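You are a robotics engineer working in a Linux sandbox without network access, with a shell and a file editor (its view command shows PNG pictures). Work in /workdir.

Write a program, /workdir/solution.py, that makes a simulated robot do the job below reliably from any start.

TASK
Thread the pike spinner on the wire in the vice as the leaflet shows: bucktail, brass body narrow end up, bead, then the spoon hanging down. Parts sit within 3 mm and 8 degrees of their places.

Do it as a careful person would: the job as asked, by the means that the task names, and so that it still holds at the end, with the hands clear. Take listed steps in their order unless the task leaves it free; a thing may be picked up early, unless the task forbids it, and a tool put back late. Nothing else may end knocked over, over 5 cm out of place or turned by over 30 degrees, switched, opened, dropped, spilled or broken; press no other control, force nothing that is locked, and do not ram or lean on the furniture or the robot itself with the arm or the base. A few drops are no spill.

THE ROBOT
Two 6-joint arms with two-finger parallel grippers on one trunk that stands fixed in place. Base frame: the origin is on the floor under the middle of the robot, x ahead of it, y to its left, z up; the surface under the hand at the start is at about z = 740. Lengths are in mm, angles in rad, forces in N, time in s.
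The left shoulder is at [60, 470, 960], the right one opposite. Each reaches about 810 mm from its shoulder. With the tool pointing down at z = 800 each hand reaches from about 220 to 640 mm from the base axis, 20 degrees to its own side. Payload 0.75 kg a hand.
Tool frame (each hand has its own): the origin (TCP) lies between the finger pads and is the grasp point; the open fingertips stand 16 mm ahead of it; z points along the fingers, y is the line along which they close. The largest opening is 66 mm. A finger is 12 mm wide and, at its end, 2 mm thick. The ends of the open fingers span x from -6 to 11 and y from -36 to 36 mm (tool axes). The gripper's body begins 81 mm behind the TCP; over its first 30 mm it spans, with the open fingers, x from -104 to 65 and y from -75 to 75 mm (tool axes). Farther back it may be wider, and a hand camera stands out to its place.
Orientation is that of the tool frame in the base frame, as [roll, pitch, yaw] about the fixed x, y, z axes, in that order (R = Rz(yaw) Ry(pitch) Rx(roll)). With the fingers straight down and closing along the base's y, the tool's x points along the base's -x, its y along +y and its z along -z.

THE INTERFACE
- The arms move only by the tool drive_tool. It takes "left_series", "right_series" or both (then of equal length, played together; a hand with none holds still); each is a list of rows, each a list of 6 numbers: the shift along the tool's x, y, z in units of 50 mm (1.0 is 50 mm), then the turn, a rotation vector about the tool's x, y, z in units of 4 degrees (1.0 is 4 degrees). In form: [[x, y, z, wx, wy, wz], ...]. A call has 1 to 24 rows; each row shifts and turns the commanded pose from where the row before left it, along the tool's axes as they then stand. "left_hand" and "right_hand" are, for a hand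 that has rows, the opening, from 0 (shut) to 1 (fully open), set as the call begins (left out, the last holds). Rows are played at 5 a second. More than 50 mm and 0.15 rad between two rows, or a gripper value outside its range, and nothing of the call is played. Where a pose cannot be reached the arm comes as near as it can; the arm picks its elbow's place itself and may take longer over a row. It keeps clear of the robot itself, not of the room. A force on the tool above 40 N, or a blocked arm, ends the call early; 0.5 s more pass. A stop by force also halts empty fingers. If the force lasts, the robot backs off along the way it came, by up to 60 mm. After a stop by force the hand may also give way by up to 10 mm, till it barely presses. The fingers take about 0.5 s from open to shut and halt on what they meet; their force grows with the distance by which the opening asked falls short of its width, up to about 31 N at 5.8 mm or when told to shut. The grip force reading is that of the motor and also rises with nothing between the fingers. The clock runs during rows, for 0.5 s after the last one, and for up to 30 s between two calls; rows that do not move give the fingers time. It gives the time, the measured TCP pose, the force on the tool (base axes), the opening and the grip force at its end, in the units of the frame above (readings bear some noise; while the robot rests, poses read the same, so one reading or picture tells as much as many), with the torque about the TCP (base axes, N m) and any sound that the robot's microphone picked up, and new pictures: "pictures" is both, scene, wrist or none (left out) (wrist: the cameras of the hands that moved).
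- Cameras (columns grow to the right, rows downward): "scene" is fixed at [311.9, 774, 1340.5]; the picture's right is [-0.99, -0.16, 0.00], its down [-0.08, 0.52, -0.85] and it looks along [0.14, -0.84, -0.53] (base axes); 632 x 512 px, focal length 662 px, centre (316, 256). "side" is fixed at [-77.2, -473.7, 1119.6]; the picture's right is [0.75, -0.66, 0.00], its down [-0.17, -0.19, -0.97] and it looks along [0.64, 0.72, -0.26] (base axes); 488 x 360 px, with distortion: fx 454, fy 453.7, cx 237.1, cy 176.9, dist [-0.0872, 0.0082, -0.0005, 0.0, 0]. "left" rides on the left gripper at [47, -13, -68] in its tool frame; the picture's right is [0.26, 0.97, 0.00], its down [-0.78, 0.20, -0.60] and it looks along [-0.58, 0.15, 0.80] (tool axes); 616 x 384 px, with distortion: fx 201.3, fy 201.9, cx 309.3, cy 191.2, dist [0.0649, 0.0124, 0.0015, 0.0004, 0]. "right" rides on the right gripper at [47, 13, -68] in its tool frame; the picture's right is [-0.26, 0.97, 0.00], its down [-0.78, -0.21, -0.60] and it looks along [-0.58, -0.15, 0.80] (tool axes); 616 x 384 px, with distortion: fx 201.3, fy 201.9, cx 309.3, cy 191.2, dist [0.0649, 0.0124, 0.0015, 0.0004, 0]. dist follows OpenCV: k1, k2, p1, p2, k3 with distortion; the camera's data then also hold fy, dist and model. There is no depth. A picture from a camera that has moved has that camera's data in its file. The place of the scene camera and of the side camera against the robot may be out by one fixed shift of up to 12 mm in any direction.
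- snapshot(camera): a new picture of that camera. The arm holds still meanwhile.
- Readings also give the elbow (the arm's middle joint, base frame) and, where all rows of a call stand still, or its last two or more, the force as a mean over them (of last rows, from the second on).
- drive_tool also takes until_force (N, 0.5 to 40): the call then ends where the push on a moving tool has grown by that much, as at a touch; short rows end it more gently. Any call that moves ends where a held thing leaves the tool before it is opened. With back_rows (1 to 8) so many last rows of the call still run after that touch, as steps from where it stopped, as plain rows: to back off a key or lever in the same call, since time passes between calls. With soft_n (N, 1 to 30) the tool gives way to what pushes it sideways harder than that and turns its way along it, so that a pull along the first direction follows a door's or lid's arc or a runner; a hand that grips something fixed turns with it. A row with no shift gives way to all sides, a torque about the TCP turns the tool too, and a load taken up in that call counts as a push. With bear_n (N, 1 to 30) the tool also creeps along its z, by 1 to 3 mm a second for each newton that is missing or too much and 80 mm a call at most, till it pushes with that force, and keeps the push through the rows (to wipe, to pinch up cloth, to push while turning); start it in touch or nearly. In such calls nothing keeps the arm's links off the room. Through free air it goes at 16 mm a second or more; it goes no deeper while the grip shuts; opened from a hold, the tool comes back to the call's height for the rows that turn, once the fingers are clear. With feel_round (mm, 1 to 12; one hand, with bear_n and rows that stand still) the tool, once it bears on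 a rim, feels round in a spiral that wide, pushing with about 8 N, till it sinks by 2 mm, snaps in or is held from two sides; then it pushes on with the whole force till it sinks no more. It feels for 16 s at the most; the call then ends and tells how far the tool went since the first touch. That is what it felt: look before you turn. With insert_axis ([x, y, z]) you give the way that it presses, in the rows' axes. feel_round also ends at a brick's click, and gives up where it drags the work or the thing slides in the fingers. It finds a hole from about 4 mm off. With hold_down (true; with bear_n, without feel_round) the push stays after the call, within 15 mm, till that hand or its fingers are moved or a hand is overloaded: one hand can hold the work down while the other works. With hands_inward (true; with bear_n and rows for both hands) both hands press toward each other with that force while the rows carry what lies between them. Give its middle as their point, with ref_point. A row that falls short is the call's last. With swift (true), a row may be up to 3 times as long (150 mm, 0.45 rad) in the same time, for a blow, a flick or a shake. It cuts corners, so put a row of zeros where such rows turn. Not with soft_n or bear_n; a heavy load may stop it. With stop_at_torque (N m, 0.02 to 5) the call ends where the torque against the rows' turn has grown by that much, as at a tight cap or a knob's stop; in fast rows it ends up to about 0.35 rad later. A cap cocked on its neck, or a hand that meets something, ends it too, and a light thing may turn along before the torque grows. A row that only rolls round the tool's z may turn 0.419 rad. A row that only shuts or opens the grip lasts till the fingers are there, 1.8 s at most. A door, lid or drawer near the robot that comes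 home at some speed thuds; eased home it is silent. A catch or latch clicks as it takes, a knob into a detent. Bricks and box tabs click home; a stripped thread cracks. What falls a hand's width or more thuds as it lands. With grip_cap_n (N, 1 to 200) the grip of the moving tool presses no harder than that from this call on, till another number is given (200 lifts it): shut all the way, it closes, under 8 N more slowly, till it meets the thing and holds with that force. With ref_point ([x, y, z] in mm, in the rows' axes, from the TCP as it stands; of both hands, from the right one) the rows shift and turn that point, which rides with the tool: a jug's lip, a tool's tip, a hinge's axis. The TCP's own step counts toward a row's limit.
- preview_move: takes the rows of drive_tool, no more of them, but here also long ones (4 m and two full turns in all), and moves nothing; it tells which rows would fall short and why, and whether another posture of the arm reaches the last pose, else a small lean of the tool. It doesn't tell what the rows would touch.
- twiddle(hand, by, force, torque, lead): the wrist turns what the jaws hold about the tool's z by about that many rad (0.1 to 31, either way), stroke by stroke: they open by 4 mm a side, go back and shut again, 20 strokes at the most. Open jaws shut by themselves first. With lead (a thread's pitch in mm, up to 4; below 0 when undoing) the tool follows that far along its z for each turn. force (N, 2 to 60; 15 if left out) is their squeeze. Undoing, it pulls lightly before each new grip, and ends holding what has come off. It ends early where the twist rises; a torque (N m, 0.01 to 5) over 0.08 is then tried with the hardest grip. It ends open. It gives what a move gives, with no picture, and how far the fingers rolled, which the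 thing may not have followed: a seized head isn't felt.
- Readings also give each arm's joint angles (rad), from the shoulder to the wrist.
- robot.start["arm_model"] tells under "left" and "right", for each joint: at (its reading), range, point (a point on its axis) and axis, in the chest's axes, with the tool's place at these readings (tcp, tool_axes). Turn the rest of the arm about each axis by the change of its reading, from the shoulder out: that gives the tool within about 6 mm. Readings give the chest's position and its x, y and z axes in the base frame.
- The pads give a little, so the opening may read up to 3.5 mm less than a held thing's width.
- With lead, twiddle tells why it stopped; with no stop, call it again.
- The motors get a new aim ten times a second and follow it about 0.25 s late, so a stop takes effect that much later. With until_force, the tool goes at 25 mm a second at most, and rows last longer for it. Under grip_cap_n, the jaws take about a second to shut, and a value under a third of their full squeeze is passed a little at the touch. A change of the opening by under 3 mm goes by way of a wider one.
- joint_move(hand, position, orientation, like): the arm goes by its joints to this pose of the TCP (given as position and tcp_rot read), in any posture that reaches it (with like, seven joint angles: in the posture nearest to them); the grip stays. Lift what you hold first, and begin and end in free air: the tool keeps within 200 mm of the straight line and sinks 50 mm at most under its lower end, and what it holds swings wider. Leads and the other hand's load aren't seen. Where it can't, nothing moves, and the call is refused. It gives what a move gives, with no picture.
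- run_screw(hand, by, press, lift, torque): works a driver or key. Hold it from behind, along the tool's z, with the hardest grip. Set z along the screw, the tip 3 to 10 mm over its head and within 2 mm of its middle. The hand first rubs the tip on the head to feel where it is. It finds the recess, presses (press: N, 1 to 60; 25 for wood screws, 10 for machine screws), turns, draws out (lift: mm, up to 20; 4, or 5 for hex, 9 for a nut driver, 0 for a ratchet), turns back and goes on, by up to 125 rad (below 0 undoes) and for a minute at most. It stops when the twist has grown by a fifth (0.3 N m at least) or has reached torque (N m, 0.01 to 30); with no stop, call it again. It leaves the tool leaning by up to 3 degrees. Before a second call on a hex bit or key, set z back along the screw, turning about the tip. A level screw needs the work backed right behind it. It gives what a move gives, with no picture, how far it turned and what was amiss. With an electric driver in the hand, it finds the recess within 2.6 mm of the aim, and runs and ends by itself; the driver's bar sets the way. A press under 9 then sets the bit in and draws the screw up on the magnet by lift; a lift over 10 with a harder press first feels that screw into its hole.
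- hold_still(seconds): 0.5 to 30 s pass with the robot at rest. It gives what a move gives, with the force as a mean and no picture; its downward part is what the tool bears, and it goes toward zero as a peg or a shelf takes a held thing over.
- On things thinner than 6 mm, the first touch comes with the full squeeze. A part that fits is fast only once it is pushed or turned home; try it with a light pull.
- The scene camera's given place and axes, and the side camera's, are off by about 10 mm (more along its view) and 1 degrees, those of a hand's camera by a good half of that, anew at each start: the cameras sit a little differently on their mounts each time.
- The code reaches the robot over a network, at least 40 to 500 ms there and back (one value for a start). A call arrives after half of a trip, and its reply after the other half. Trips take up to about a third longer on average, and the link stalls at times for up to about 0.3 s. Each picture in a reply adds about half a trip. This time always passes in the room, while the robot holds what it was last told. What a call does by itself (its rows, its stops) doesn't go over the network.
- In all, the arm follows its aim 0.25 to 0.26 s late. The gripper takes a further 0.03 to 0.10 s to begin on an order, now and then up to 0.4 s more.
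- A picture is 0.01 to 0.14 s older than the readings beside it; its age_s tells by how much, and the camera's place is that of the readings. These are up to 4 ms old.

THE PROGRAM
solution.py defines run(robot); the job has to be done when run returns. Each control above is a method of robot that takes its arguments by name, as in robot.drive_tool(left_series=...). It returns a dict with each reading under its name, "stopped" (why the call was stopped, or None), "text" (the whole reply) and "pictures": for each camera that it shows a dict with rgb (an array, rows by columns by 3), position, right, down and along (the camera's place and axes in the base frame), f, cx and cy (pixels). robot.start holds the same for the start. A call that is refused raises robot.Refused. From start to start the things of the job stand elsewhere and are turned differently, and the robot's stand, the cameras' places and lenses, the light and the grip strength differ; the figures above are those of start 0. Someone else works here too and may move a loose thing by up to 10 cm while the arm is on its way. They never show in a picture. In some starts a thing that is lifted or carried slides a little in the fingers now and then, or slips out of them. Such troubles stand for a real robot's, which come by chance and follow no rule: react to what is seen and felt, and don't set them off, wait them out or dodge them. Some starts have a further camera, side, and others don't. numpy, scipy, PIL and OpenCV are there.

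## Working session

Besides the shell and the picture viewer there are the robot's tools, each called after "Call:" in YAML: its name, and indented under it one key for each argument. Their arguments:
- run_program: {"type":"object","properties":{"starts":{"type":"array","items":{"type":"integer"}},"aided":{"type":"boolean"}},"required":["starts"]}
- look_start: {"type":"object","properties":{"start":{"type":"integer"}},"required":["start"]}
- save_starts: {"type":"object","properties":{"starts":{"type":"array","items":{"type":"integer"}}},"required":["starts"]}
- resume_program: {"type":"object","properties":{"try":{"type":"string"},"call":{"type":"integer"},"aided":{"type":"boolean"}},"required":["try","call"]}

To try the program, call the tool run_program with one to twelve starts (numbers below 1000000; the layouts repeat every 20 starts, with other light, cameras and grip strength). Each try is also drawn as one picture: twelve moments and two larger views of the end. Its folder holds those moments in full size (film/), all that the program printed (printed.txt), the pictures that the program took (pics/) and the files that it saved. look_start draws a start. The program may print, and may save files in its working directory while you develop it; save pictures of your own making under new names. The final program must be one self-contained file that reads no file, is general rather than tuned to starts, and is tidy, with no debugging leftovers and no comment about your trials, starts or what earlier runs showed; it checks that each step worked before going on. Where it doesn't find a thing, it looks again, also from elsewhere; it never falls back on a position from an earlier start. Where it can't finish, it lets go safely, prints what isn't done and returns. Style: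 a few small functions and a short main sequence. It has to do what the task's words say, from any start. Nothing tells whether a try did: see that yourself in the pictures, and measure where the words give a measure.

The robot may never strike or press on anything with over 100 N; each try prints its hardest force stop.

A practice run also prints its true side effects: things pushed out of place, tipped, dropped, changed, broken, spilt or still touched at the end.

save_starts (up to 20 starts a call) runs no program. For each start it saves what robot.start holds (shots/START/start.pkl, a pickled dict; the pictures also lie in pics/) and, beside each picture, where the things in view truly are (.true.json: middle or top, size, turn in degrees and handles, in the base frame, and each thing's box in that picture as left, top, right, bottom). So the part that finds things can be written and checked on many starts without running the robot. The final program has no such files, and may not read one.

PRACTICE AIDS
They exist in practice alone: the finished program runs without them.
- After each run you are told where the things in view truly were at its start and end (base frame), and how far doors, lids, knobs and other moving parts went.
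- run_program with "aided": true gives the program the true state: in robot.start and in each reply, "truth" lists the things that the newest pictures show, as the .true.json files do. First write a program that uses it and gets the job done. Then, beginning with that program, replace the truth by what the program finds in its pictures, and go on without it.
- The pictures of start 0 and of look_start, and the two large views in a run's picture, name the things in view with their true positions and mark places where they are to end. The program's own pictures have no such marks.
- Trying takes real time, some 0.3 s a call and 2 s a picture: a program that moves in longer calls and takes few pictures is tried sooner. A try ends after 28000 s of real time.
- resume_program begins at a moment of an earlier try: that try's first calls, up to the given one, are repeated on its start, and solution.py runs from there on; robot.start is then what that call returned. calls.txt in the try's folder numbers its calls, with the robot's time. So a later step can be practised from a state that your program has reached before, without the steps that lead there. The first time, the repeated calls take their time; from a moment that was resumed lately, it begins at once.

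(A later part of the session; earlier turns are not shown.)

```bash
cd /workdir && cat src/d_room.py src/e_cal.py
```

```text
# ---------------------------------------------------------------- keeping clear

BOX_POINTS = np.array(list(product(np.linspace(-1, 1, 4), (-1, 1), (-1, 1))))


def finger_extent(back):
    """Least x, greatest x and thickness of a finger, so far back from its tip."""
    return -1.9 - 0.356 * back, 8.3 + 0.185 * back, 1.5 + 0.474 * back


def hand_boxes(sign, width, stroke):
    """Middles and half sizes of boxes that enclose a hand whose fingers close by stroke, in its tool frame."""
    boxes = [[(32, 12.8 * sign - 18, -115), (63, 12.8 * sign + 18, -58)], [(-35, -75, -150), (35, 75, -81)],
             [(-104, -35, -160), (-35, 35, -81)], [(-45, -45, -230), (45, 45, -150)]]
    slices = (0, 1, 4, 8, 13, 19, 28, 40, 56, 76, 97)
    for (front, back), side in product(zip(slices, slices[1:]), (-1, 1)):
        low, high, thick = finger_extent(min(back, 70))
        boxes.append([(low, side * (width - stroke) / 2, FINGERTIP - back),
                      (high, side * (width / 2 + thick), FINGERTIP - front)])
    boxes = np.array(boxes)
    return boxes.mean(1), np.abs(boxes[:, 1] - boxes[:, 0]) / 2


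def apart(balls, others):
    """The least gap between two sets of balls."""
    return (np.linalg.norm(balls[:, None, :3] - others[:, :3], axis=2) - balls[:, 3:] - others[:, 3]).min()


def column(x, y, low, high, radius, step=8):
    return [(x, y, z, radius) for z in np.linspace(low, high, int((high - low) / step) + 2)]


POST_AND_PINS = column(*POST, BOARD, 814, 8) + [(x, y, BOARD + z, 2.5) for x, y in PINS for z in (3, 7)]
VICE = column(0, 0, 770, 776, 10) + column(0, 0, 788, 792, 17) + [
    (r * np.cos(a), r * np.sin(a), FOOT - 6, 6) for r in (22, 39) for a in np.linspace(0, 2 * np.pi, r * 2 // 3)]
STACK = column(0, 0, 795, 850, 15) + column(0, 0, 860, 900, 11) + column(0, 0, 905, WIRE_TOP, 4)


class Room:
    """What is known of the things on the table, and how far an arm stays from them."""

    def __init__(self, robot):
        board = find_board([View(robot.start["pictures"][camera]) for camera in ("scene", "left", "right")])
        self.arms = [Arm(robot, side, board) for side in ("left", "right")]
        self.leaflet = frame([BOARD_HALF[0] + 15, 0, TABLE])
        self.loose, self.balks = {}, []

    def other(self, arm):
        return self.arms[arm is self.arms[0]]

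    def balked(self, tool):
        """How often a grasp from about this tool pose has failed."""
        return sum(np.abs((tool - balk) * [40, 40, 40, 1]).max() < 15 for balk in self.balks)

    def behind_leaflet(self, points):
        """How deep the points lie in the leaflet's wedge; negative outside."""
        x, y, z = np.moveaxis(moved(inverse(self.leaflet), points), -1, 0)
        return np.minimum(np.minimum(x * np.cos(LEAFLET_LEAN) - z * np.sin(LEAFLET_LEAN), LEAFLET_HALF - np.abs(y)),
                          LEAFLET_LENGTH * np.cos(LEAFLET_LEAN) - z)

    def obstacles(self, arm, but, alone):
        """Balls (x, y, z, radius) that enclose everything in the arm's way."""
        balls = [POST_AND_PINS, VICE] + [STACK] * ("stack" not in but)
        balls += [part.balls() for name, part in self.loose.items() if name not in but]
        if not alone:
            other = self.other(arm)
            hand = [(0, 0, 0), (0, 0, -45), (0, 35, -105), (0, -35, -105), (-65, 0, -115), (40, 0, -85), (0, 0, -180)]
            radii = [12 + 0.4 * other.width, 35 + 0.3 * other.width, 50, 50, 50, 35, 55]
            balls += [np.c_[moved(other.tool(), hand), radii], self.links(other, other.joints)]
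        return np.vstack(balls)

    @staticmethod
    def links(arm, q):
        elbow, wrist, _ = arm.chain(q + arm.offsets)
        return np.c_[moved(arm.base, np.linspace(elbow, wrist, 6)), np.full(6, 45)]

    def gauge(self, arm, width, but=(), load=None, alone=False, stroke=0):
        """A function that tells the arm's least distance from all things for given joint angles."""
        middles, halves = hand_boxes(arm.sign, width, stroke)
        if load is not None:
            middles, halves = np.r_[middles, load[:, :3]], np.r_[halves, np.tile(load[:, 3:], 3)]
        hull = (middles[:, None] + BOX_POINTS * halves[:, None]).reshape(-1, 3)
        balls = self.obstacles(arm, but, alone)

        def clearance(q):
            tool, links = arm.tool(q), self.links(arm, q)
            points = moved(tool, hull)
            outside = np.maximum(np.abs(moved(inverse(tool), balls[:, :3])[:, None] - middles) - halves, 0)
            return min((points[:, 2] - ground(points, 1.5)).min(), -self.behind_leaflet(points).max() - 4,
                       (np.sqrt((outside ** 2).sum(2).min(1)) - balls[:, 3]).min(), apart(links, balls),
                       -self.behind_leaflet(links[:, :3]).max() - 45, links[:, 2].min() - BOARD - 45,
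                       moved(inverse(arm.base), points)[:, 0].min() - 170)
        return clearance


def detours(start, goal):
    """Ever wider ways round from start to goal, as joint angles to pass."""
    random = np.random.default_rng(0)
    for scatter in np.linspace(0.05, 0.6, 300):
        lift = np.array([0, -1, 0, 0, 0, 0]) * scatter * random.uniform(0.3, 1.5)
        shares = (random.uniform(0, 1, 1), (0, 1))[random.integers(2)]
        yield [np.clip(start + share * (goal - start) + lift + random.normal(0, scatter / 2, 6), LOWEST, HIGHEST)
               for share in shares]


def short_ways(arm, goal):
    """Ways that first rise to the goal's height and then cross over to it."""
    here, there = arm.tool(), arm.tool(goal)
    for back, share, rise in product((0, 40, 80), (0.6, 0.9, 1.2), (5, 25)):
        shift = (share * (here - there)[:3, 3] - back * there[:3, 2]) * [1, 1, 0] + rise * UP
        q = arm.solve(nudged(there, shift), goal, bend=0)
        if q is not None:
            yield [q]


def route(start, goal, ways, clearance, margin):
    """Joint angles to pass on the first of the ways from start to goal that is free."""
    ends = [(q, min(margin, clearance(q) - 2)) for q in (start, goal)]

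    def free(a, b):
        way = np.linspace(a, b, int(np.abs((b - a) * [2, 2, 1.5, 0.7, 0.7, 0.4]).sum() / 0.05) + 2)
        return all(clearance(q) > min([margin] + [near + 40 * np.abs(q - end).max() for end, near in ends])
                   for q in way[np.argsort(np.abs(np.linspace(-1, 1, len(way))))])

    for vias in ways:
        if all(free(a, b) for a, b in zip([start] + vias, vias + [goal])):
            return vias + [goal]
    raise Trouble("there is no free way")


def travel(room, arm, goal, margin=25):
    """Take the arm to the joint angles goal, round everything; a part is carried slowly and the short way."""
    if goal is None:
        raise Trouble(f"the {arm.side} hand cannot get there")
    load = Part(arm.held.name, arm.held.hold).balls() if arm.held else None
    ways = [[], *(short_ways(arm, goal) if arm.held else ()), *detours(arm.joints, goal)]
    arm.swing(route(arm.joints, goal, ways, room.gauge(arm, arm.width, load=load), margin), 20 if arm.held else 42)


def park(room, arm):
    """Take the arm up and to its own side."""
    goal = np.array([0.15, -0.25, 1.75, 0, 1.3, 0])
    if np.abs(arm.joints - goal).max() > 0.1:
        travel(room, arm, goal)


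def heading_of(arm, point):
    """The direction in which the arm faces the point, in degrees."""
    return bearing(point - moved(arm.base, arm.shoulder))


def viewpoint(room, arm, target, distance, heading, tilt, margin):
    """Joint angles from which the hand's camera sees the target from about this side, or None."""
    clearance = room.gauge(arm, OPEN)
    changes = product((0, 15, -15, 30, -30, 50, -50), (0, -10, 10, -20, 20, 35), (0, 30, -30, 60, -60), (0, 20, 45))
    for turn, lean, roll, back in sorted(changes, key=lambda c: np.abs(c) @ [1, 1.2, 0.4, 1]):
        sight = pointing(heading + turn, tilt + lean, roll)
        axes = sight @ rot_y(np.radians(15))
        q = arm.solve(frame(target - (distance + back) * sight[:, 2] - axes @ arm.mount[:3, 3], axes), bend=0.15)
        if q is not None and clearance(q) > margin:
            return q
    return None


# ---------------------------------------------------------------- calibration on the board

BOARD_OUTLINE = drawn_lines(*along_sides([(x * BOARD_HALF[0], y * BOARD_HALF[1], BOARD) for x, y in
                                          ((-1, -1), (1, -1), (1, 1), (-1, 1), (-1, -1))], 6))


def find_board(views):
    """The board's rough pose in the frame in which the views' cameras are given."""
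    xs, ys = np.arange(200, 900, 4), np.arange(-550, 600, 4)
    total = 0
    for view in views:
        warmth = sample(view.warmth, view.pixels(plan_grid(xs, ys, BOARD)))
        known = np.isfinite(warmth).astype(np.float32)
        around = cv2.blur(np.nan_to_num(warmth), (15, 15)) / (cv2.blur(known, (15, 15)) + 1e-6)
        total = total + np.nan_to_num(np.clip(around - warmth, -6, 6))
    options = []
    for yaw in np.radians(np.arange(-30, 31, 2)):
        local = plan_grid(np.arange(-220, 221, 4), np.arange(-260, 261, 4), 0) @ rot_z(yaw)
        inside = (BOARD_HALF - np.abs(local[..., :2])).min(-1)
        match = cv2.matchTemplate(total, (np.sign(inside) * (np.abs(inside) < 20)).astype(np.float32), cv2.TM_CCORR)
        i, j = np.unravel_index(match.argmax(), match.shape)
        options.append((match.max(), xs[i] + 220, ys[j] + 260, yaw))
    _, x, y, yaw = max(options)
    return frame([x, y, 0], rot_z(yaw))


def contrast(view, image, inner, outer, most):
    """How much the image rises from the inner to the outer points, for each set of them."""
    rise = sample(image, view.pixels(outer)) - sample(image, view.pixels(inner))
    return np.nan_to_num(np.clip(rise, -most, most)).mean(-1)


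def finger_edges():
    """Points on the open fingers' edges as the hand's own camera sees them, and the edges' directions."""
    points, ways = [], []
    for side in (-1, 1):
        y = side * OPEN / 2
        for edge in ([(13, y + side * 12.5, -9), (8.5, y + side * 1.1, 15)], [(6.5, y, 16), (0, y, 16)],
                     [(-2.3, y + side * 0.1, 15), (-15.1, y + side * 3.55, -21)]):
            edge_points, edge_ways = along_sides(edge, 1.8)
            points.append(edge_points)
            ways.append(edge_ways * side)
    return np.vstack(points), np.vstack(ways)


def fit_mount(arm, views):
    """Find from the open fingers in its pictures where the camera sits on the hand; tells whether that worked."""
    view = copy(views[0])
    view.light = np.median([each.light for each in views], axis=0)
    outline = drawn_lines(*finger_edges())
    points, normals = outline(view, inverse(arm.mount))
    shifts = 1.6 * np.array(list(product(range(-12, 13), range(-12, 13), range(-24, 25))))
    pixels = view.project(moved(inverse(arm.mount), points) - shifts[:, None])
    outside, inside = (np.log(sample(view.light, pixels + step * normals) + 20) for step in (3, -3))
    rough = arm.mount @ frame(shifts[np.nansum(outside - inside, 1).argmax()])
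    x, share = fit_edges([view], "light", outline, lambda x, _: inverse(nudged(rough, x[:3], x[3:])),
                         np.array([3, 3, 3, 0.3, 0.3, 0.3]), (5, 3, 2), 5)
    if share[0] < 0.75:
        return False
    arm.mount = nudged(rough, x[:3], x[3:])
    return True


def fit_arm(arm, views):
    """Find from the board's edges in its pictures by how much the arm's readings are out; tells whether that worked.

    Besides the lasting errors, each posture may have a small one of its own.
    """
    def placed(x, view):
        model.base, model.offsets, model.flange = nudged(rough, x[:3]), x[3:9], nudged(frame(), x[9:12], x[12:15])
        return inverse(model.tool(view.joints + x[15:].reshape(-1, 6)[views.index(view)]) @ arm.mount)

    for view in views:
        view.pose = arm.chain(view.joints)[2] @ arm.mount
    model, rough = copy(arm), inverse(find_board(views))
    spread = np.repeat([20, 1, 0.04, 0.5, 0.3, 0.001], [2, 1, 6, 3, 3, 6 * len(views)])
    x, shares = fit_edges(views, "warmth", BOARD_OUTLINE, placed, spread, (25, 15, 8, 4, 2), 2)
    if np.median(shares) < 0.3:
        return False
    for view in views:
        view.pose, view.fingers = inverse(placed(x, view)), finger_frames(inverse(arm.mount), OPEN)
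    arm.base, arm.offsets, arm.flange = model.base, model.offsets, model.flange
    return True


def overview(room, arm, ahead=0, outward=0):
    """Pictures of the board and the table round it, or of a place so far off, from varied postures."""
    views = []
    for x, y, distance, turn, tilt in ((-60, 190, 290, 25, 15), (40, 150, 330, -25, 25), (40, 40, 330, 20, 45),
                                       (-90, 60, 300, -30, 5), (-60, 120, 300, -10, 55)):
        target = np.array([x + ahead, -arm.sign * (y + outward), BOARD])
        q = viewpoint(room, arm, target, distance, heading_of(arm, target) + arm.sign * turn, tilt, 60)
        if q is not None:
            travel(room, arm, q, 55)
            views.append(arm.look())
    park(room, arm)
    return views


def leaflet_edges(inset):
    """Points along the leaflet's foot and lower sides, so far inside them."""
    up, half = np.array([np.sin(LEAFLET_LEAN), 0, np.cos(LEAFLET_LEAN)]), np.array([0, LEAFLET_HALF - inset, 0])
    foot = inset * up if inset > 0 else np.array([inset, 0, 0])
    return np.vstack([np.linspace(foot - 0.9 * half, foot + 0.9 * half, 24)]
                     + [np.linspace(15 * up + side * half, 100 * up + side * half, 8) for side in (-1, 1)])


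def find_leaflet(views):
    """The pose of the middle of the leaflet's front foot."""
    best = np.array([160.0, 0, 0])
    for inset, step, counts in ((8, (6, 10, 2), (10, 6, 8)), (4, (1.5, 3, 0.5), (5, 4, 5))):
        options = best + step * np.array(list(product(*(range(-n, n + 1) for n in counts))))
        poses = np.array([frame([x, y, TABLE], rot_z(np.radians(yaw))) for x, y, yaw in options])
        inner, outer = (leaflet_edges(depth) @ poses[:, :3, :3].transpose(0, 2, 1) + poses[:, None, :3, 3]
                        for depth in (inset, -inset))
        pick = sum(contrast(view, view.warmth, inner, outer, 40) for view in views).argmax()
        best = options[pick]
    return poses[pick]


def calibrate_arm(room, arm):
    """Calibrate an arm and its camera, from further places if need be; returns the pictures taken."""
    views = []
    for ahead, outward in ((0, 0), (-50, -70), (-20, 70)):
        views += overview(room, arm, ahead, outward)
        if len(views) > 2 and fit_mount(arm, views) and fit_arm(arm, views):
            return views
    raise Lost(f"the {arm.side} camera does not show the board and the fingers")


def calibrate(room):
    """Calibrate both arms against the board and find the leaflet; returns the pictures taken."""
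    for arm in room.arms:
        arm.grip(OPEN)
        park(room, arm)
    views = [view for arm in room.arms for view in calibrate_arm(room, arm)]
    room.leaflet = find_leaflet(views)
    return views
```

```bash
cd /workdir && cat src/f_part.py src/g_find.py
```

```text
# ---------------------------------------------------------------- the parts' shapes

def turned(profile):
    """Points on a round piece, from pairs of height and radius."""
    angles = np.linspace(0, 2 * np.pi, 28, endpoint=False)
    return np.array([(r * np.cos(a), r * np.sin(a), z) for z, r in profile for a in angles])


def dished(stations):
    """Points on the blade, from its height, half width and the rim's and the back's distance from the bore."""
    return np.array([(back + (rim - back) * t * t, half * t, z) for z, half, rim, back in stations
                     for t in np.linspace(-1, 1, 7)])


PROFILES = {
    "bucktail": [[(-20, 9.4), (-14, 10.7), (-7.3, 11), (-0.5, 10.5), (6.4, 8.8), (12.2, 5.6)],
                 [(12.2, 5.6), (20, 5.6)]],
    "body": [[(-14, 4.4), (-11.5, 6.4), (-8, 7.3), (-2, 7.4), (4, 6.9), (10, 5.4), (14, 3.7)]],
    "bead": [[(7.7 * np.sin(a), 7.7 * np.cos(a)) for a in np.radians(np.linspace(-64, 64, 9))]],
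    "spoon": [[(-7, 4.6), (7, 4.6)]],
}
BLADE = [(1, 1.1, 8.6, 9.4), (-5.4, 5.5, 9.8, 12.3), (-13.9, 9.6, 11.3, 15.1), (-23.5, 12.6, 13.2, 18.2),
         (-32, 12.8, 14.9, 18.9), (-39.4, 10.3, 16.5, 18.8), (-44.8, 6.1, 17.7, 19.1), (-48, 0.6, 18.2, 18.4)]
PIECES = {name: [turned(each) for each in profiles] + [dished(BLADE)] * (name == "spoon")
          for name, profiles in PROFILES.items()}
FACES = {name: [ConvexHull(piece).equations for piece in pieces] for name, pieces in PIECES.items()}
# How each part can rest: the tilt of its bore, its roll about the bore, the height of its origin.
RESTS = {
    "bucktail": [(0, 0, 20), (97, 0, 10.5), (180, 0, 20)],
    "body": [(0, 0, 14), (93, 0, 7.3), (180, 0, 14)],
    "bead": [(0, 0, 7.2)],
    "spoon": [(107, 13, 9.2), (107, -13, 9.2), (62, 166, 7.4), (62, -166, 7.4), (54, 140, 7.4), (54, -140, 7.4)],
}
SPOON_ON_A_STEP = [(128, 0, 8), (90, 0, 9.5), (78, 180, 5.7), (48, 180, 8)]


def hidden(eye, points, faces, margin):
    """Which points a convex solid, grown by the margin, hides from the eye."""
    start, rate = faces[:, :3] @ eye + faces[:, 3] - margin, (points - eye) @ faces[:, :3].T
    crossing = -start / np.where(np.abs(rate) < 1e-9, 1e-9, rate)
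    enter, leave = np.where(rate < 0, crossing, 0).max(1), np.where(rate >= 0, crossing, 1).min(1)
    return enter < np.minimum(leave, 1)


FINGER = np.array([(x, y, FINGERTIP - back) for back in (0, 60) for x in finger_extent(back)[:2]
                   for y in (0.096 * back, finger_extent(back)[2] - 0.9)])
FINGER_FACES = ConvexHull(FINGER).equations


def finger_frames(tool, width):
    """The two fingers' frames, one of them mirrored."""
    return [tool @ frame([0, side * width / 2, 0], np.diag([1, side, 1])) for side in (-1, 1)]


def behind_fingers(view, points, margin=0.8):
    """Which of the points, given in the camera's frame, some finger hides."""
    covered = np.zeros(len(points), bool)
    for finger in view.fingers:
        covered |= hidden(inverse(finger)[:3, 3], moved(inverse(finger), points), FINGER_FACES, margin)
    return covered


def rim(view, pose, piece, count):
    """Points evenly spread round a convex piece's silhouette, and the outward normals in the picture."""
    pixels = view.project(moved(pose, piece))
    loop = cv2.convexHull(pixels.astype(np.float32), returnPoints=False)[:, 0]
    loop = np.r_[loop, loop[:1]]
    sides = np.diff(pixels[loop], axis=0)
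    length = np.r_[0, np.cumsum(np.linalg.norm(sides, axis=1))]
    at = np.interp((np.arange(count) + 0.5) / count * length[-1], length, np.arange(len(loop)))
    k = np.minimum(at.astype(int), len(sides) - 1)
    return piece[loop[k]] + (at - k)[:, None] * (piece[loop[k + 1]] - piece[loop[k]]), unit(sides[k, ::-1] * [1, -1])


def silhouette(name, count=40, others=()):
    """The outline of a part, as far as neither the fingers nor the other parts hide it."""
    def outline(view, pose):
        eye, kept = inverse(pose)[:3, 3], []
        for k, piece in enumerate(PIECES[name]):
            points, normals = rim(view, pose, piece, count)
            free = ~behind_fingers(view, moved(pose, points))
            for faces in FACES[name][:k] + FACES[name][k + 1:]:
                free &= ~hidden(eye, points, faces, 0.4)
            for other in others:
                free &= ~other.hides(view.pose[:3, 3], moved(view.pose @ pose, points), 0.8)
            kept.append(np.c_[points, normals][free])
        return np.hsplit(np.vstack(kept), [3])
    return outline


class Part:
    """A part and where it is."""

    def __init__(self, name, pose):
        self.name, self.pose = name, pose

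    def balls(self):
        """Balls (x, y, z, radius) that enclose it."""
        balls = [(0, 0, z, r + 1) for profile in PROFILES[self.name] for z, r in profile]
        if self.name == "spoon":
            balls += [((edge + back) / 2, y * half, z, 4.5) for z, half, edge, back in BLADE for y in (-0.7, 0, 0.7)]
        balls = np.array(balls)
        return np.c_[moved(self.pose, balls[:, :3]), balls[:, 3]]

    def hides(self, eye, points, margin):
        """Which points it hides from the eye, when grown by the margin."""
        eye, points = moved(inverse(self.pose), eye), moved(inverse(self.pose), points)
        return np.any([hidden(eye, points, faces, margin) for faces in FACES[self.name]], axis=0)


def stands(pose):
    return abs(pose[2, 2]) > 0.995


def differ(pose, other):
    return pose[:3, 2] @ other[:3, 2] < 0.9 or pose[:3, 0] @ other[:3, 0] < 0.8


def outline_scores(outline, views, pose, shifts):
    """How well the outline matches the views, for each shift of the pose."""
    total = 0
    for view in views:
        points, normals = outline(view, inverse(view.pose) @ pose)
        centre = pose[:3, 3]
        pixels = view.pixels(moved(pose, points)) + (view.pixels(centre + shifts) - view.pixels(centre))[:, None]
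        if len(points):
            outside, inside = (sample(view.tone, pixels + offset * normals) for offset in (1.3, -1.3))
            step = np.linalg.norm(outside - inside, axis=2)
            total = total + np.nan_to_num(step / (step + 15)).sum(1) / (len(points) + 5)
    return total + np.zeros(len(shifts))


def refine(outline, views, pose, spread, play, reaches=(4, 3, 2, 2)):
    """The pose near the given one that fits the outline to the views, and how well it does.

    Each camera may stand beside its reckoned place by about play.
    """
    def placed(x, view):
        k = 6 + 2 * views.index(view)
        return frame([x[k], x[k + 1], 0]) @ inverse(view.pose) @ nudged(pose, x[:3], x[3:6])

    x, shares = fit_edges(views, "rgb", outline, placed, np.r_[spread, [play] * 2 * len(views)], reaches, 3)
    return nudged(pose, x[:3], x[3:6]), shares.mean()


def match(name, views, place, reach=9):
    """The part's pose near the place, whichever way it rests, and how well that fits the views."""
    steps = np.arange(-reach, reach + 0.1, 1.5)
    shifts = plan_grid(steps, steps, 0).reshape(-1, 3)
    options, outline = [], silhouette(name, 24)
    rests = RESTS[name] + SPOON_ON_A_STEP * bool(name == "spoon" and np.ptp(ground(place + 4 * shifts)))
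    for (tilt, roll, height), floor in product(rests, set(ground(place + 2 * shifts))):
        for heading in np.radians(range(0, 360, 12) if tilt % 180 else [0]):
            axes = rot_z(heading) @ rot_y(np.radians(tilt)) @ rot_z(np.radians(roll))
            pose = frame([*place[:2], floor + height], axes)
            scores = outline_scores(outline, views, pose, shifts)
            options.append((scores.max(), nudged(pose, shifts[scores.argmax()])))
    tried = []
    for _, pose in sorted(options, key=lambda option: -option[0]):
        if len(tried) < 4 and all(differ(pose, other) for other in tried):
            tried.append(pose)
    fits = [refine(silhouette(name), views, pose, [3, 3, 0.7] + [0.1 if stands(pose) else 10] * 3, 1) for pose in tried]
    return max(fits, key=lambda fit: fit[1] + outline_scores(outline, views, fit[0], np.zeros((1, 3)))[0] / len(views)
               - 0.15 * (fit[0][2, 2] < -0.9))


# ---------------------------------------------------------------- finding the parts

def ramp(values, low, high):
    return np.clip((values - low) / (high - low), 0, 1)


def likeness(view, name):
    """For each pixel, how much it looks like the part (for the spoon, like its black sleeve), from 0 to 1."""
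    spots = plan_grid(np.arange(-100, 101, 5), np.arange(-200, 201, 5), BOARD)
    board = sample(view.rgb, view.pixels(spots)).reshape(-1, 3)
    board = board[board.max(1) > 45]
    white = np.median(board, axis=0) if len(board) > 150 else np.full(3, np.median(view.light))
    red, green, blue = np.moveaxis(np.log((view.rgb + 8) / (white + 8)), -1, 0)
    reddish, yellowish = red - green, green - blue
    if name == "bucktail":
        return ramp(reddish, 0.24, 0.16) * ramp(yellowish, 0.45, 0.7)
    if name == "body":
        return ramp(reddish, 0.16, 0.24) * ramp(yellowish - reddish, 0.25, 0.5) * ramp(yellowish, 0.55, 0.8)
    if name == "bead":
        return ramp(reddish - yellowish, 0.5, 0.9)
    return ramp(red, -0.7, -1.3) * ramp(reddish, 0.4, 0.25) * ramp(yellowish, 0.5, 0.3)


def evidence(name, views, points):
    """How much the views agree that the part is at each of the points, and how many of them show the point."""
    total, count = 0, 0
    for view in views:
        like = likeness(view, name).astype(np.float32)
        if name == "spoon":
            like -= cv2.morphologyEx(like, cv2.MORPH_OPEN, np.ones((27, 27)))
        for finger in view.fingers:
            corners = cv2.convexHull(view.project(moved(finger, FINGER)).astype(np.int32))
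            like[cv2.fillConvexPoly(np.zeros(like.shape, np.uint8), corners, 1) > 0] = np.nan
        seen = sample(like, view.pixels(points))
        seen[np.linalg.norm(points - view.pose[:3, 3], axis=-1) > 2.2 * (view.pose[2, 3] - TABLE) + 20] = np.nan
        total, count = total + np.nan_to_num(seen), count + np.isfinite(seen)
    return total / np.maximum(count + 0.5, 1), count


def spoon_decoys(room):
    """Places and radii of things as dark as the spoon's sleeve: the vice's foot and the bucktail's head."""
    balls = room.loose["bucktail"].balls() if "bucktail" in room.loose else []
    return [((0, 0), FOOT_RADIUS + 5)] + [(ball[:2], 9) for ball in balls]


def sightings(room, name, views):
    """Places where the part may be, the likeliest first; the spoon may also lie unseen on the vice's foot."""
    far = 410 if name == "spoon" else 500
    points = plan_grid(np.arange(-320, 300, 2), np.arange(-far, far, 2), 0)
    points[..., 2] = ground(points, 4) + 7.5
    score = cv2.blur(evidence(name, views, points)[0].astype(np.float32), (3, 3))
    if name == "spoon":
        score -= 1.5 * cv2.blur(score, (13, 13)) - 0.25 * score
    score[room.behind_leaflet(points) > -3] = 0
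    for place, radius in [(POST, 11), ((0, 0), 14)] + spoon_decoys(room) * (name == "spoon"):
        score[np.linalg.norm(points[..., :2] - place, axis=2) < radius] = 0
    places = []
    while len(places) < 4 and score.max() > 0.25:
        peak = points.reshape(-1, 3)[score.argmax()]
        near = np.linalg.norm(points - peak, axis=2) < 22
        places.append(np.average(points[near], axis=0, weights=np.maximum(score[near] - 0.6 * score.max(), 0)))
        score[near] = 0
    if name == "spoon":
        places += [rot_z(angle) @ [33, 0, FOOT + 7.5] for angle in np.radians(range(0, 360, 36))]
    return places


def locate(room, name, views):
    """The part's likeliest pose in the views and how well it fits them; None where nothing looks like it."""
    best = (None, 0)
    for place in sightings(room, name, views):
        showing = [view for view in views if evidence(name, [view], place[None, None])[1].all()]
        if len(showing) > 1 and best[1] < 0.62:
            showing.sort(key=lambda view: np.linalg.norm(view.pose[:3, 3] - place))
            pose, fit = match(name, showing[:4], place)
            best = max(best, (pose, fit * min(1, 0.4 + 0.2 * len(showing))), key=lambda found: found[1])
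    return best
```

```bash
cd /workdir && cat src/h_plan.py src/i_pick.py
```

```text
# ---------------------------------------------------------------- choosing a grasp

ORDER = ["bucktail", "body", "bead", "spoon"]
HALF_LENGTH = {"bucktail": 20, "body": 14, "bead": 7, "spoon": 7}
SEAT = {"bucktail": 832, "body": 866, "bead": 887, "spoon": 901}
ARRIVAL = {"bucktail": 25, "body": 25, "bead": 25, "spoon": 58}
BACK, SHOVE = frame([0, 0, -32]), 28
# Places on the board where a part can be set down, the handiest first.
SPOTS = sorted(product((-72, -30, 15), (-165, -120, -75, 75, 120, 165)),
               key=lambda spot: spot[0] + abs(abs(spot[1]) - 115))
# Where a part can be pinched: the point on it, its width there, whether across or along the bore, and a cost.
PINCHES = {
    "bucktail": [((0, 0, -7), 22, 0, 0), ((0, 0, 0), 21, 0, 1)],
    "body": [((0, 0, -4), 14.8, 0, 0)],
    "bead": [((0, 0, 0), 15.4, 0, 0)],
    "spoon": [((0, 0, 1.5), 9.2, 0, 0)],
}
CARRYING_PINCHES = {
    "bucktail": [((0, 0, 0), 40, 90, 1)],
    "body": [((0, 0, 0), 28, 90, 1)],
    "bead": [((0, 0, 0), 14, 90, 0.5)],
}


class Grasp:
    """A way to take a part: hold is the part's pose in the tool's frame, opening the fingers' gap on the way in."""

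    def __init__(self, part, arm, hold, point, width, opening, cost):
        self.name, self.rest, self.arm = part.name, part.pose, arm
        self.hold, self.point, self.width, self.opening, self.cost = hold, point, width, opening, cost
        self.heading = None

    def tool_for(self, pose):
        return pose @ inverse(self.hold)

    def straddles(self):
        """Whether the point to be pinched lies between the pads."""
        x, y, z = moved(self.hold, self.point)
        return abs(x - PAD_MIDDLE) < 4.5 and abs(y) < 4.5 and z < FINGERTIP - 1.2

    def holds(self):
        """Whether the fingers stand as far apart as the part would keep them."""
        return abs(self.arm.width - self.width + 1.5) < 3.5


def pinches_blade(hold):
    """Whether fingers shut on the spoon's sleeve would come down on its blade."""
    blade = PIECES["spoon"][1]
    x, y, z = moved(hold, np.r_[blade, (blade[7:] + blade[:-7]) / 2]).T
    low, high, _ = finger_extent(FINGERTIP - z)
    under_pad = (z < FINGERTIP + 1) & (x > low - 0.5) & (x < high + 0.5)
    return (under_pad & (np.abs(y) > 4.6 + 0.096 * (FINGERTIP - z))).any()


def walk(arm, poses):
    """Joint angles for poses that are passed one after the other, as far as that goes without a turn of the wrist."""
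    last = None
    for pose in poses:
        q = arm.solve(pose, last)
        if q is None or (last is not None and np.abs(q - last).max() > 0.6):
            return
        yield (last := q)


def follow(arm, poses):
    """Joint angles for all the poses, or None."""
    path = np.array(list(walk(arm, poses)))
    return path if len(path) == len(poses) else None


def strain(path):
    """How near a path comes to a straight wrist, a straight elbow or the end of a joint's range."""
    return (3 * max(0, 0.55 - np.abs(path[:, 4]).min()) + 2 * max(0, 0.65 - path[:, 2].min())
            + 2 * max(0, 0.25 - np.minimum(path - LOWEST, HIGHEST - path)[:, [1, 3, 4, 5]].min()))


def way_in(tool):
    """Tool poses for a grasp: at the part, lifted off it, and drawn back from it."""
    return [tool, nudged(tool, 14 * UP), tool @ BACK]


def deepest_grasp(arm, part, point, axes, width, gauges):
    """The grasp with these tool axes (in the part's frame) that reaches farthest past the point, or None.

    Where there is no room otherwise, the pads take the point off their middle.
    """
    rising = part.pose[2, :3] @ axes
    for aside, depth, gap in product((0, 2.5, -2.5), (8, 6, 5, 4, 3, 2.2), gauges):
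        off_middle = aside or -0.45 * (8 - depth) * rising[0]
        hold = inverse(frame(point - axes @ [PAD_MIDDLE + off_middle, 0, FINGERTIP - depth], axes))
        path = follow(arm, way_in(part.pose @ inverse(hold)))
        leeway = -np.inf if path is None else gauges[gap](path[2])
        if leeway < -5:
            return None
        if leeway > 6 and gauges[gap](path[0]) > 0.4 and not (part.name == "spoon" and pinches_blade(hold)):
            cost = 0.3 * max(0, 6 - depth) + 0.3 * abs(aside) + 0.05 * (16 - gap) + 0.05 * max(0, 20 - leeway)
            return Grasp(part, arm, hold, point, width, width + gap, cost + strain(path) + 2 * abs(rising[1]))
    return None


def grasps(room, part, pinches, tilts):
    """All feasible grasps of the part as it lies, the best first."""
    found = []
    for arm, (point, width, roll, extra) in product(room.arms, pinches):
        gauges = {gap: room.gauge(arm, width + gap, but=[part.name], alone=True, stroke=gap) for gap in (16, 9)}
        for tilt, spin in product(tilts, bearing(part.pose[2]) + np.arange(0, 360, 9)):
            axes = pointing(spin, tilt, roll)
            rising = part.pose[2, :3] @ axes
            if rising[2] < -0.45 and abs(rising[1]) < 0.4:
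                grasp = deepest_grasp(arm, part, point, axes, width, gauges)
                if grasp:
                    grasp.cost += extra + 2 * room.balked(grasp.tool_for(part.pose))
                    found.append(grasp)
    return sorted(found, key=lambda grasp: grasp.cost)


def on_wire(height, turn=0):
    """The pose of a part on the wire's line, with its origin at that height and turned by so many degrees."""
    return frame(height * UP, rot_z(np.radians(turn)))


def spin_for(hold, heading):
    """The turn of a held part on the wire at which the hand comes from that heading."""
    return heading - bearing(inverse(hold)[:3, 2])


def best_heading(room, name, arm, hold):
    """The cost of threading a part so held, and the heading from which the hand best comes; None if it cannot."""
    clearance = room.gauge(arm, 36, but=["stack", name], alone=True)
    facing, options = heading_of(arm, UP), []
    for heading in facing + np.arange(-70, 71, 10):
        tools = [on_wire(z, spin_for(hold, heading)) @ inverse(hold)
                 for z in np.linspace(WIRE_TOP + HALF_LENGTH[name] + ARRIVAL[name], SEAT[name] - 3, 4)]
        path = follow(arm, tools + [tools[-1] @ BACK])
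        if path is not None and clearance(path[3]) > 5 and clearance(path[0]) > 20:
            crowding = max(0, (heading - facing) * arm.sign * -1) / 50
            options.append((strain(path) + np.ptp(path[:4, 3]) + abs(heading - facing) / 100 + crowding, heading))
    return min(options, default=None)


def threading_grasp(room, part, favoured=None):
    """The best grasp that lets the same hand thread the part, or None."""
    options, headings = [], {}
    for grasp in grasps(room, part, PINCHES[part.name], range(34, 113, 6)):
        up = grasp.hold[:3, 2]
        key = (grasp.arm.side, round(up[2], 2))
        if key not in headings:
            headings[key] = best_heading(room, part.name, grasp.arm, grasp.hold)
        if headings[key]:
            cost, grasp.heading = headings[key]
            grasp.cost += cost + 2 * max(0, -up[2] - 0.65) + 2 * max(0, up[2])
            grasp.cost -= 0.7 * (grasp.arm is favoured)
            options.append(grasp)
    return min(options, key=lambda grasp: grasp.cost, default=None)


def resting_places(room, grasp):
    """Poses on free spots in which the hand can leave the part as it lay (on its side, if it stood upside down)."""
    clearance = room.gauge(grasp.arm, grasp.width + 9, but=[grasp.name], alone=True)
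    others, hinge = room.obstacles(grasp.arm, [grasp.name], True), grasp.tool_for(grasp.rest)[:3, 1]
    for spot in SPOTS:
        options = []
        for tip, turn in product((0,) if grasp.rest[2, 2] > -0.7 else (90, -90), np.radians(range(0, 360, 20))):
            axes = rot_z(turn) @ rot_about(tip * hinge) @ grasp.rest[:3, :3]
            points = np.vstack(PIECES[grasp.name]) @ axes.T
            pose = frame([*(spot - points.mean(0)[:2]), BOARD - points[:, 2].min()], axes)
            path = follow(grasp.arm, way_in(grasp.tool_for(pose)))
            free = apart(Part(grasp.name, pose).balls(), others) > 14
            if free and path is not None and clearance(path[0]) > -1 and clearance(path[2]) > 6:
                options.append((strain(path), pose))
        yield from sorted(options, key=lambda option: option[0])[:1 if stands(grasp.rest) else None]


def relay(room, part):
    """A grasp, and a pose to carry the part to, from which it is best taken for threading; None if there is none."""
    carrying = grasps(room, part, PINCHES[part.name] + CARRYING_PINCHES.get(part.name, []), range(-180, 180, 12))
    options = []
    for grasp in carrying[:12:3]:
        for cost, pose in islice(resting_places(room, grasp), 24):
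            onward = threading_grasp(room, Part(part.name, pose))
            if onward:
                options.append((grasp.cost + cost + onward.cost, grasp, pose))
                if cost + onward.cost < 1.2:
                    break
        if options:
            return min(options, key=lambda option: option[0])[1:]
    return None


def shoves(room, part):
    """Ways to push the part towards open ground: cost, arm, the fingers' gap, direction and the tool's poses."""
    balls = part.balls()
    middle, others = balls[:, :3].mean(0), room.obstacles(None, [part.name], True)
    for heading in range(0, 360, 20):
        way, side, _ = rot_z(np.radians(heading)).T
        gaps = [apart(balls + np.r_[way * along, 0], others) for along in np.linspace(0, SHOVE, 8)]
        start, end = middle + way * (((balls[:, :3] - middle) @ way - balls[:, 3]).min() - 9), middle + SHOVE * way
        uphill = ground([start, end]).max() > ground(middle)
        if min(gaps[1:]) < min(gaps[0] - 3, 2) or uphill or room.behind_leaflet(end) > -25:
            continue
        cost = np.linalg.norm(end[:2] - SPOTS, axis=1).min() / 50 - min(gaps[-1], 25) / 10
        for arm, turn, tilt, roll in product(room.arms, (0, 60, -60, 120, -120), (-20, 0, 20, 40), (0, 180)):
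            gap = 0 if turn else 0.35 * np.ptp(balls[:, :3] @ side)
            axes = pointing(heading + turn, tilt, roll)
            first = frame([*start[:2], ground(middle) + 4 + abs(tilt) / 11] - axes @ TIPS, axes)
            tools = [nudged(first, ahead * way + up * UP)
                     for ahead, up in ((0, 35), (0, 0), (SHOVE + 4, 0), (SHOVE - 4, 35))]
            path, clearance = follow(arm, tools), room.gauge(arm, gap, but=[part.name], alone=True)
            if path is not None and min(map(clearance, [path[0], *np.linspace(path[1], path[2], 6), path[3]])) > 2.5:
                price = cost + strain(path) + abs(tilt - 20) / 60 - gap / 8
                yield price, arm, gap, way, [nudged(tool, -3 * UP) for tool in tools]


# ---------------------------------------------------------------- looking for a part

def survey(room, views, names, least=0.5):
    """Note where the named parts are, from pictures of the whole table."""
    for name in names:
        pose, fit = locate(room, name, views)
        if fit > least:
            room.loose[name] = Part(name, pose)


def only(room, arm):
    """Clear the table for this arm and open its fingers."""
    park(room, room.other(arm))
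    if arm.width < OPEN - 3:
        arm.grip(OPEN)


def look_from(room, arm, target, sides, distance=140):
    """Pictures of the target from about these headings and tilts, as far as the hand gets there."""
    views = []
    for heading, tilt in sides:
        q = viewpoint(room, arm, target, distance, heading, tilt, 15)
        if q is not None:
            travel(room, arm, q, 20)
            views.append(arm.look())
    return views


def bore_scores(view, centre, axes):
    """For each direction, how clearly the view shows the bead's bore along it; negative where it fails to."""
    centre = refine(silhouette("bead"), [view], frame(centre), [1, 1, 1, 0.1, 0.1, 0.1], 0.01)[0][:3, 3]
    eye, side = unit(view.pose[:3, 3] - centre), across(view, centre)
    angles, facing = np.linspace(0, 2 * np.pi, 12, endpoint=False), axes @ eye
    mouths = centre + 6.3 * (np.sign(facing)[:, None] * axes)[:, None]
    rings = mouths + 2.6 * (np.outer(np.cos(angles), side) + np.outer(np.sin(angles), np.cross(eye, side)))
    red = np.log(view.rgb[..., 0] + 10)
    darkness = np.quantile(sample(red, view.pixels(rings)), 0.25, axis=1) - sample(red, view.pixels(mouths))[:, 0]
    return (np.clip(np.nan_to_num(darkness), 0, 1) - 0.2) * ramp(np.abs(facing), 0.4, 0.7)


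def find_bore(room, arm, centre, views):
    """The bead's pose, from these pictures and from more along the likeliest line of its bore."""
    axes = np.array([pointing(heading, 180 - tilt)[:, 2] for tilt in range(0, 91, 3)
                     for heading in np.linspace(0, 360, int(120 * np.sin(np.radians(tilt))) + 1, endpoint=False)])
    axes *= np.where(axes @ [-1, 0, 1] < 0, -1, 1)[:, None]
    scores, tried = sum(bore_scores(view, centre, axes) for view in views), 0
    for _ in range(5):
        axis = axes[(scores - tried).argmax()]
        if scores.max() > 0.75:
            break
        tried = tried + 0.3 * (np.abs(axes @ axis) > 0.9)
        for view in look_from(room, arm, centre, [(bearing(-axis) + turn, 55) for turn in (-20, 20)]):
            scores = scores + bore_scores(view, centre, axes)
    axis = axes[scores.argmax()]
    return frame(centre, np.eye(3) if axis[2] > 0.96 else rot_z(np.radians(bearing(axis))) @ rot_y(np.arccos(axis[2])))


def inspect(room, part, least):
    """Look at the part from nearby and correct its pose; returns the arm that did, or None if the part is not there."""
    plan, target = threading_grasp(room, part), moved(part.pose, [4, 0, -10] if part.name == "spoon" else [0, 0, 0])
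    first = plan.arm if plan else room.arms[int(target[1] < room.arms[0].base[1, 3])]
    for arm in (first, room.other(first)):
        only(room, arm)
        facing = heading_of(arm, target)
        views = look_from(room, arm, target, [(facing - 40, 38), (facing + 40, 38), (facing, 12)])
        if views:
            pose, fit = match(part.name, views, part.pose[:3, 3])
            if fit < 0.75:
                pose, fit = max((pose, fit), locate(room, part.name, views), key=lambda found: found[1])
            if fit < least:
                return None
            part.pose = find_bore(room, arm, pose[:3, 3], views) if part.name == "bead" else pose
            return arm
    return None


def find(room, name):
    """The part as it lies now and the arm that saw it; where it is gone, the table is searched for it."""
    for ahead, outward, least in ((0, 0, 0.6), (-70, 130, 0.55), (90, 100, 0.5), (0, 0, 0.5), (0, None, 0.45)):
        arm = name in room.loose and inspect(room, room.loose[name], least)
        if arm:
            return room.loose[name], arm
        room.loose.pop(name, None)
        if outward is not None:
            views = []
            for arm in room.arms:
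                only(room, arm)
                views += overview(room, arm, ahead, outward)
            survey(room, views, ORDER[ORDER.index(name):], least - 0.1)
    raise Lost(f"the {name} is not to be found")


# ---------------------------------------------------------------- picking up and setting down

def recheck(arm, part, reach):
    """Correct the part's pose by a picture from where the hand is; it has to be there still."""
    view, outline = arm.look(), silhouette(part.name)
    shifts = sideways(view, part.pose[:3, 3], reach)
    scores = outline_scores(outline, [view], part.pose, shifts) - 0.01 * np.linalg.norm(shifts, axis=1)
    shift = shifts[scores.argmax()]
    turn = 0.1 if stands(part.pose) or part.name == "bead" else 2
    pose, fit = refine(outline, [view], nudged(part.pose, shift), [0.3, 0.3, 0.3, turn, turn, turn], 0.01, (3, 2))
    if fit < 0.4:
        raise Trouble(f"the {part.name} is not where it was")
    part.pose = pose


def hold_board(room, arm, near):
    """Press the board down with the shut fingers, as close to the point as the hand gets."""
    clearance = room.gauge(arm, 0)
    spots = plan_grid(np.linspace(-90, 90, 7), np.linspace(-190, 190, 13), BOARD).reshape(-1, 3)
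    spots = sorted(spots, key=lambda spot: np.linalg.norm(spot - near))
    for spot, tilt, turn, roll in product(spots, (0, 20, 40), (0, 30, -30, 60), (0, 90, -90, 180)):
        axes = pointing(heading_of(arm, spot) + turn * arm.sign, tilt, roll)
        tool = frame(spot - axes @ TIPS, axes)
        path = follow(arm, [nudged(tool, up * UP) for up in (45, 20, -25)])
        if path is not None and clearance(path[0]) > 20 and clearance(path[1]) > 14:
            arm.grip(0)
            travel(room, arm, path[0], 15)
            for depth in range(-4, 25, 4):
                arm.go(nudged(tool, -depth * UP), pace=4)
                if arm.force[2] > 22:
                    break
            return
    raise Trouble(f"the {arm.side} hand cannot hold the board down")


def pull_free(room, arm):
    """Draw a part off a pin on which it sticks, while the other hand holds the board down; tells whether it came."""
    helper, tool = room.other(arm), arm.tool()
    arm.go(tool)
    hold_board(room, helper, tool[:3, 3])
    for up in range(12, 41, 4):
        short = arm.go(nudged(tool, up * UP), pace=3)[2]
        if short < 4 or up - short > 8:
            break
    if short > 4:
        arm.go(tool)
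    helper.go(nudged(helper.tool(), 45 * UP))
    return short < 4


def close_on(room, part, grasp):
    """Bring the fingers round the part and shut them; grasp.hold then tells how it sits in the hand."""
    arm = grasp.arm
    only(room, arm)
    travel(room, arm, follow(arm, way_in(grasp.tool_for(part.pose)))[2], 15)
    recheck(arm, part, 6)
    arm.grip(grasp.opening)
    arm.go(way_in(grasp.tool_for(part.pose))[2])
    arm.go(grasp.tool_for(part.pose) @ frame([0, 0, -8]), within=1.5, tries=2)
    recheck(arm, part, 1.5)
    short = arm.go(grasp.tool_for(part.pose), within=1, tries=4, pace=4)
    grasp.hold = inverse(arm.tool()) @ part.pose
    if np.linalg.norm(short) > 4.5 or not grasp.straddles():
        raise Trouble(f"the fingers do not get round the {part.name}")
    arm.grip(grasp.width + 4)
    arm.grip(0)
    if not grasp.holds():
        raise Trouble(f"the {part.name} is not between the fingers")


def pick(room, part, grasp):
    """Take the part and lift it."""
    room.balks.append(grasp.tool_for(part.pose))
    close_on(room, part, grasp)
    arm, tool = grasp.arm, grasp.arm.tool()
    stuck = arm.go(nudged(tool, 14 * UP))[2] > 7
    if stuck and not pull_free(room, arm):
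        raise Shifted(f"the {part.name} does not come off the board")
    arm.held = grasp
    del room.loose[part.name]
    room.balks.clear()
    arm.go(nudged(tool @ BACK, 14 * UP))
    if stuck:
        raise Shifted(f"the {part.name} stuck on a pin of the board")


def let_go(arm):
    """Open the fingers a little and draw them back."""
    tool, width, arm.held = arm.tool(), arm.width, None
    arm.grip(width + 4.5)
    arm.grip(width + 11)
    arm.go(tool @ BACK)


def set_down(room, grasp, pose):
    """Leave the held part on the board in that pose."""
    arm = grasp.arm
    travel(room, arm, arm.solve(nudged(grasp.tool_for(pose), 35 * UP), bend=0.05), 15)
    arm.go(nudged(grasp.tool_for(pose), 6 * UP))
    arm.go(nudged(grasp.tool_for(pose), -2.5 * UP), pace=2)
    room.loose[grasp.name] = Part(grasp.name, pose)
    let_go(arm)


def shove(room, part, arm, gap, way, tools):
    """Push a part that cannot be taken as it lies a little way, with the fingers' edges."""
    only(room, arm)
    arm.grip(gap)
    travel(room, arm, arm.solve(tools[0]), 15)
    for tool in tools[1:]:
        arm.go(tool, within=1.5, tries=2, pace=5)
    part.pose = nudged(part.pose, 0.8 * SHOVE * way)
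    room.balks.clear()
```

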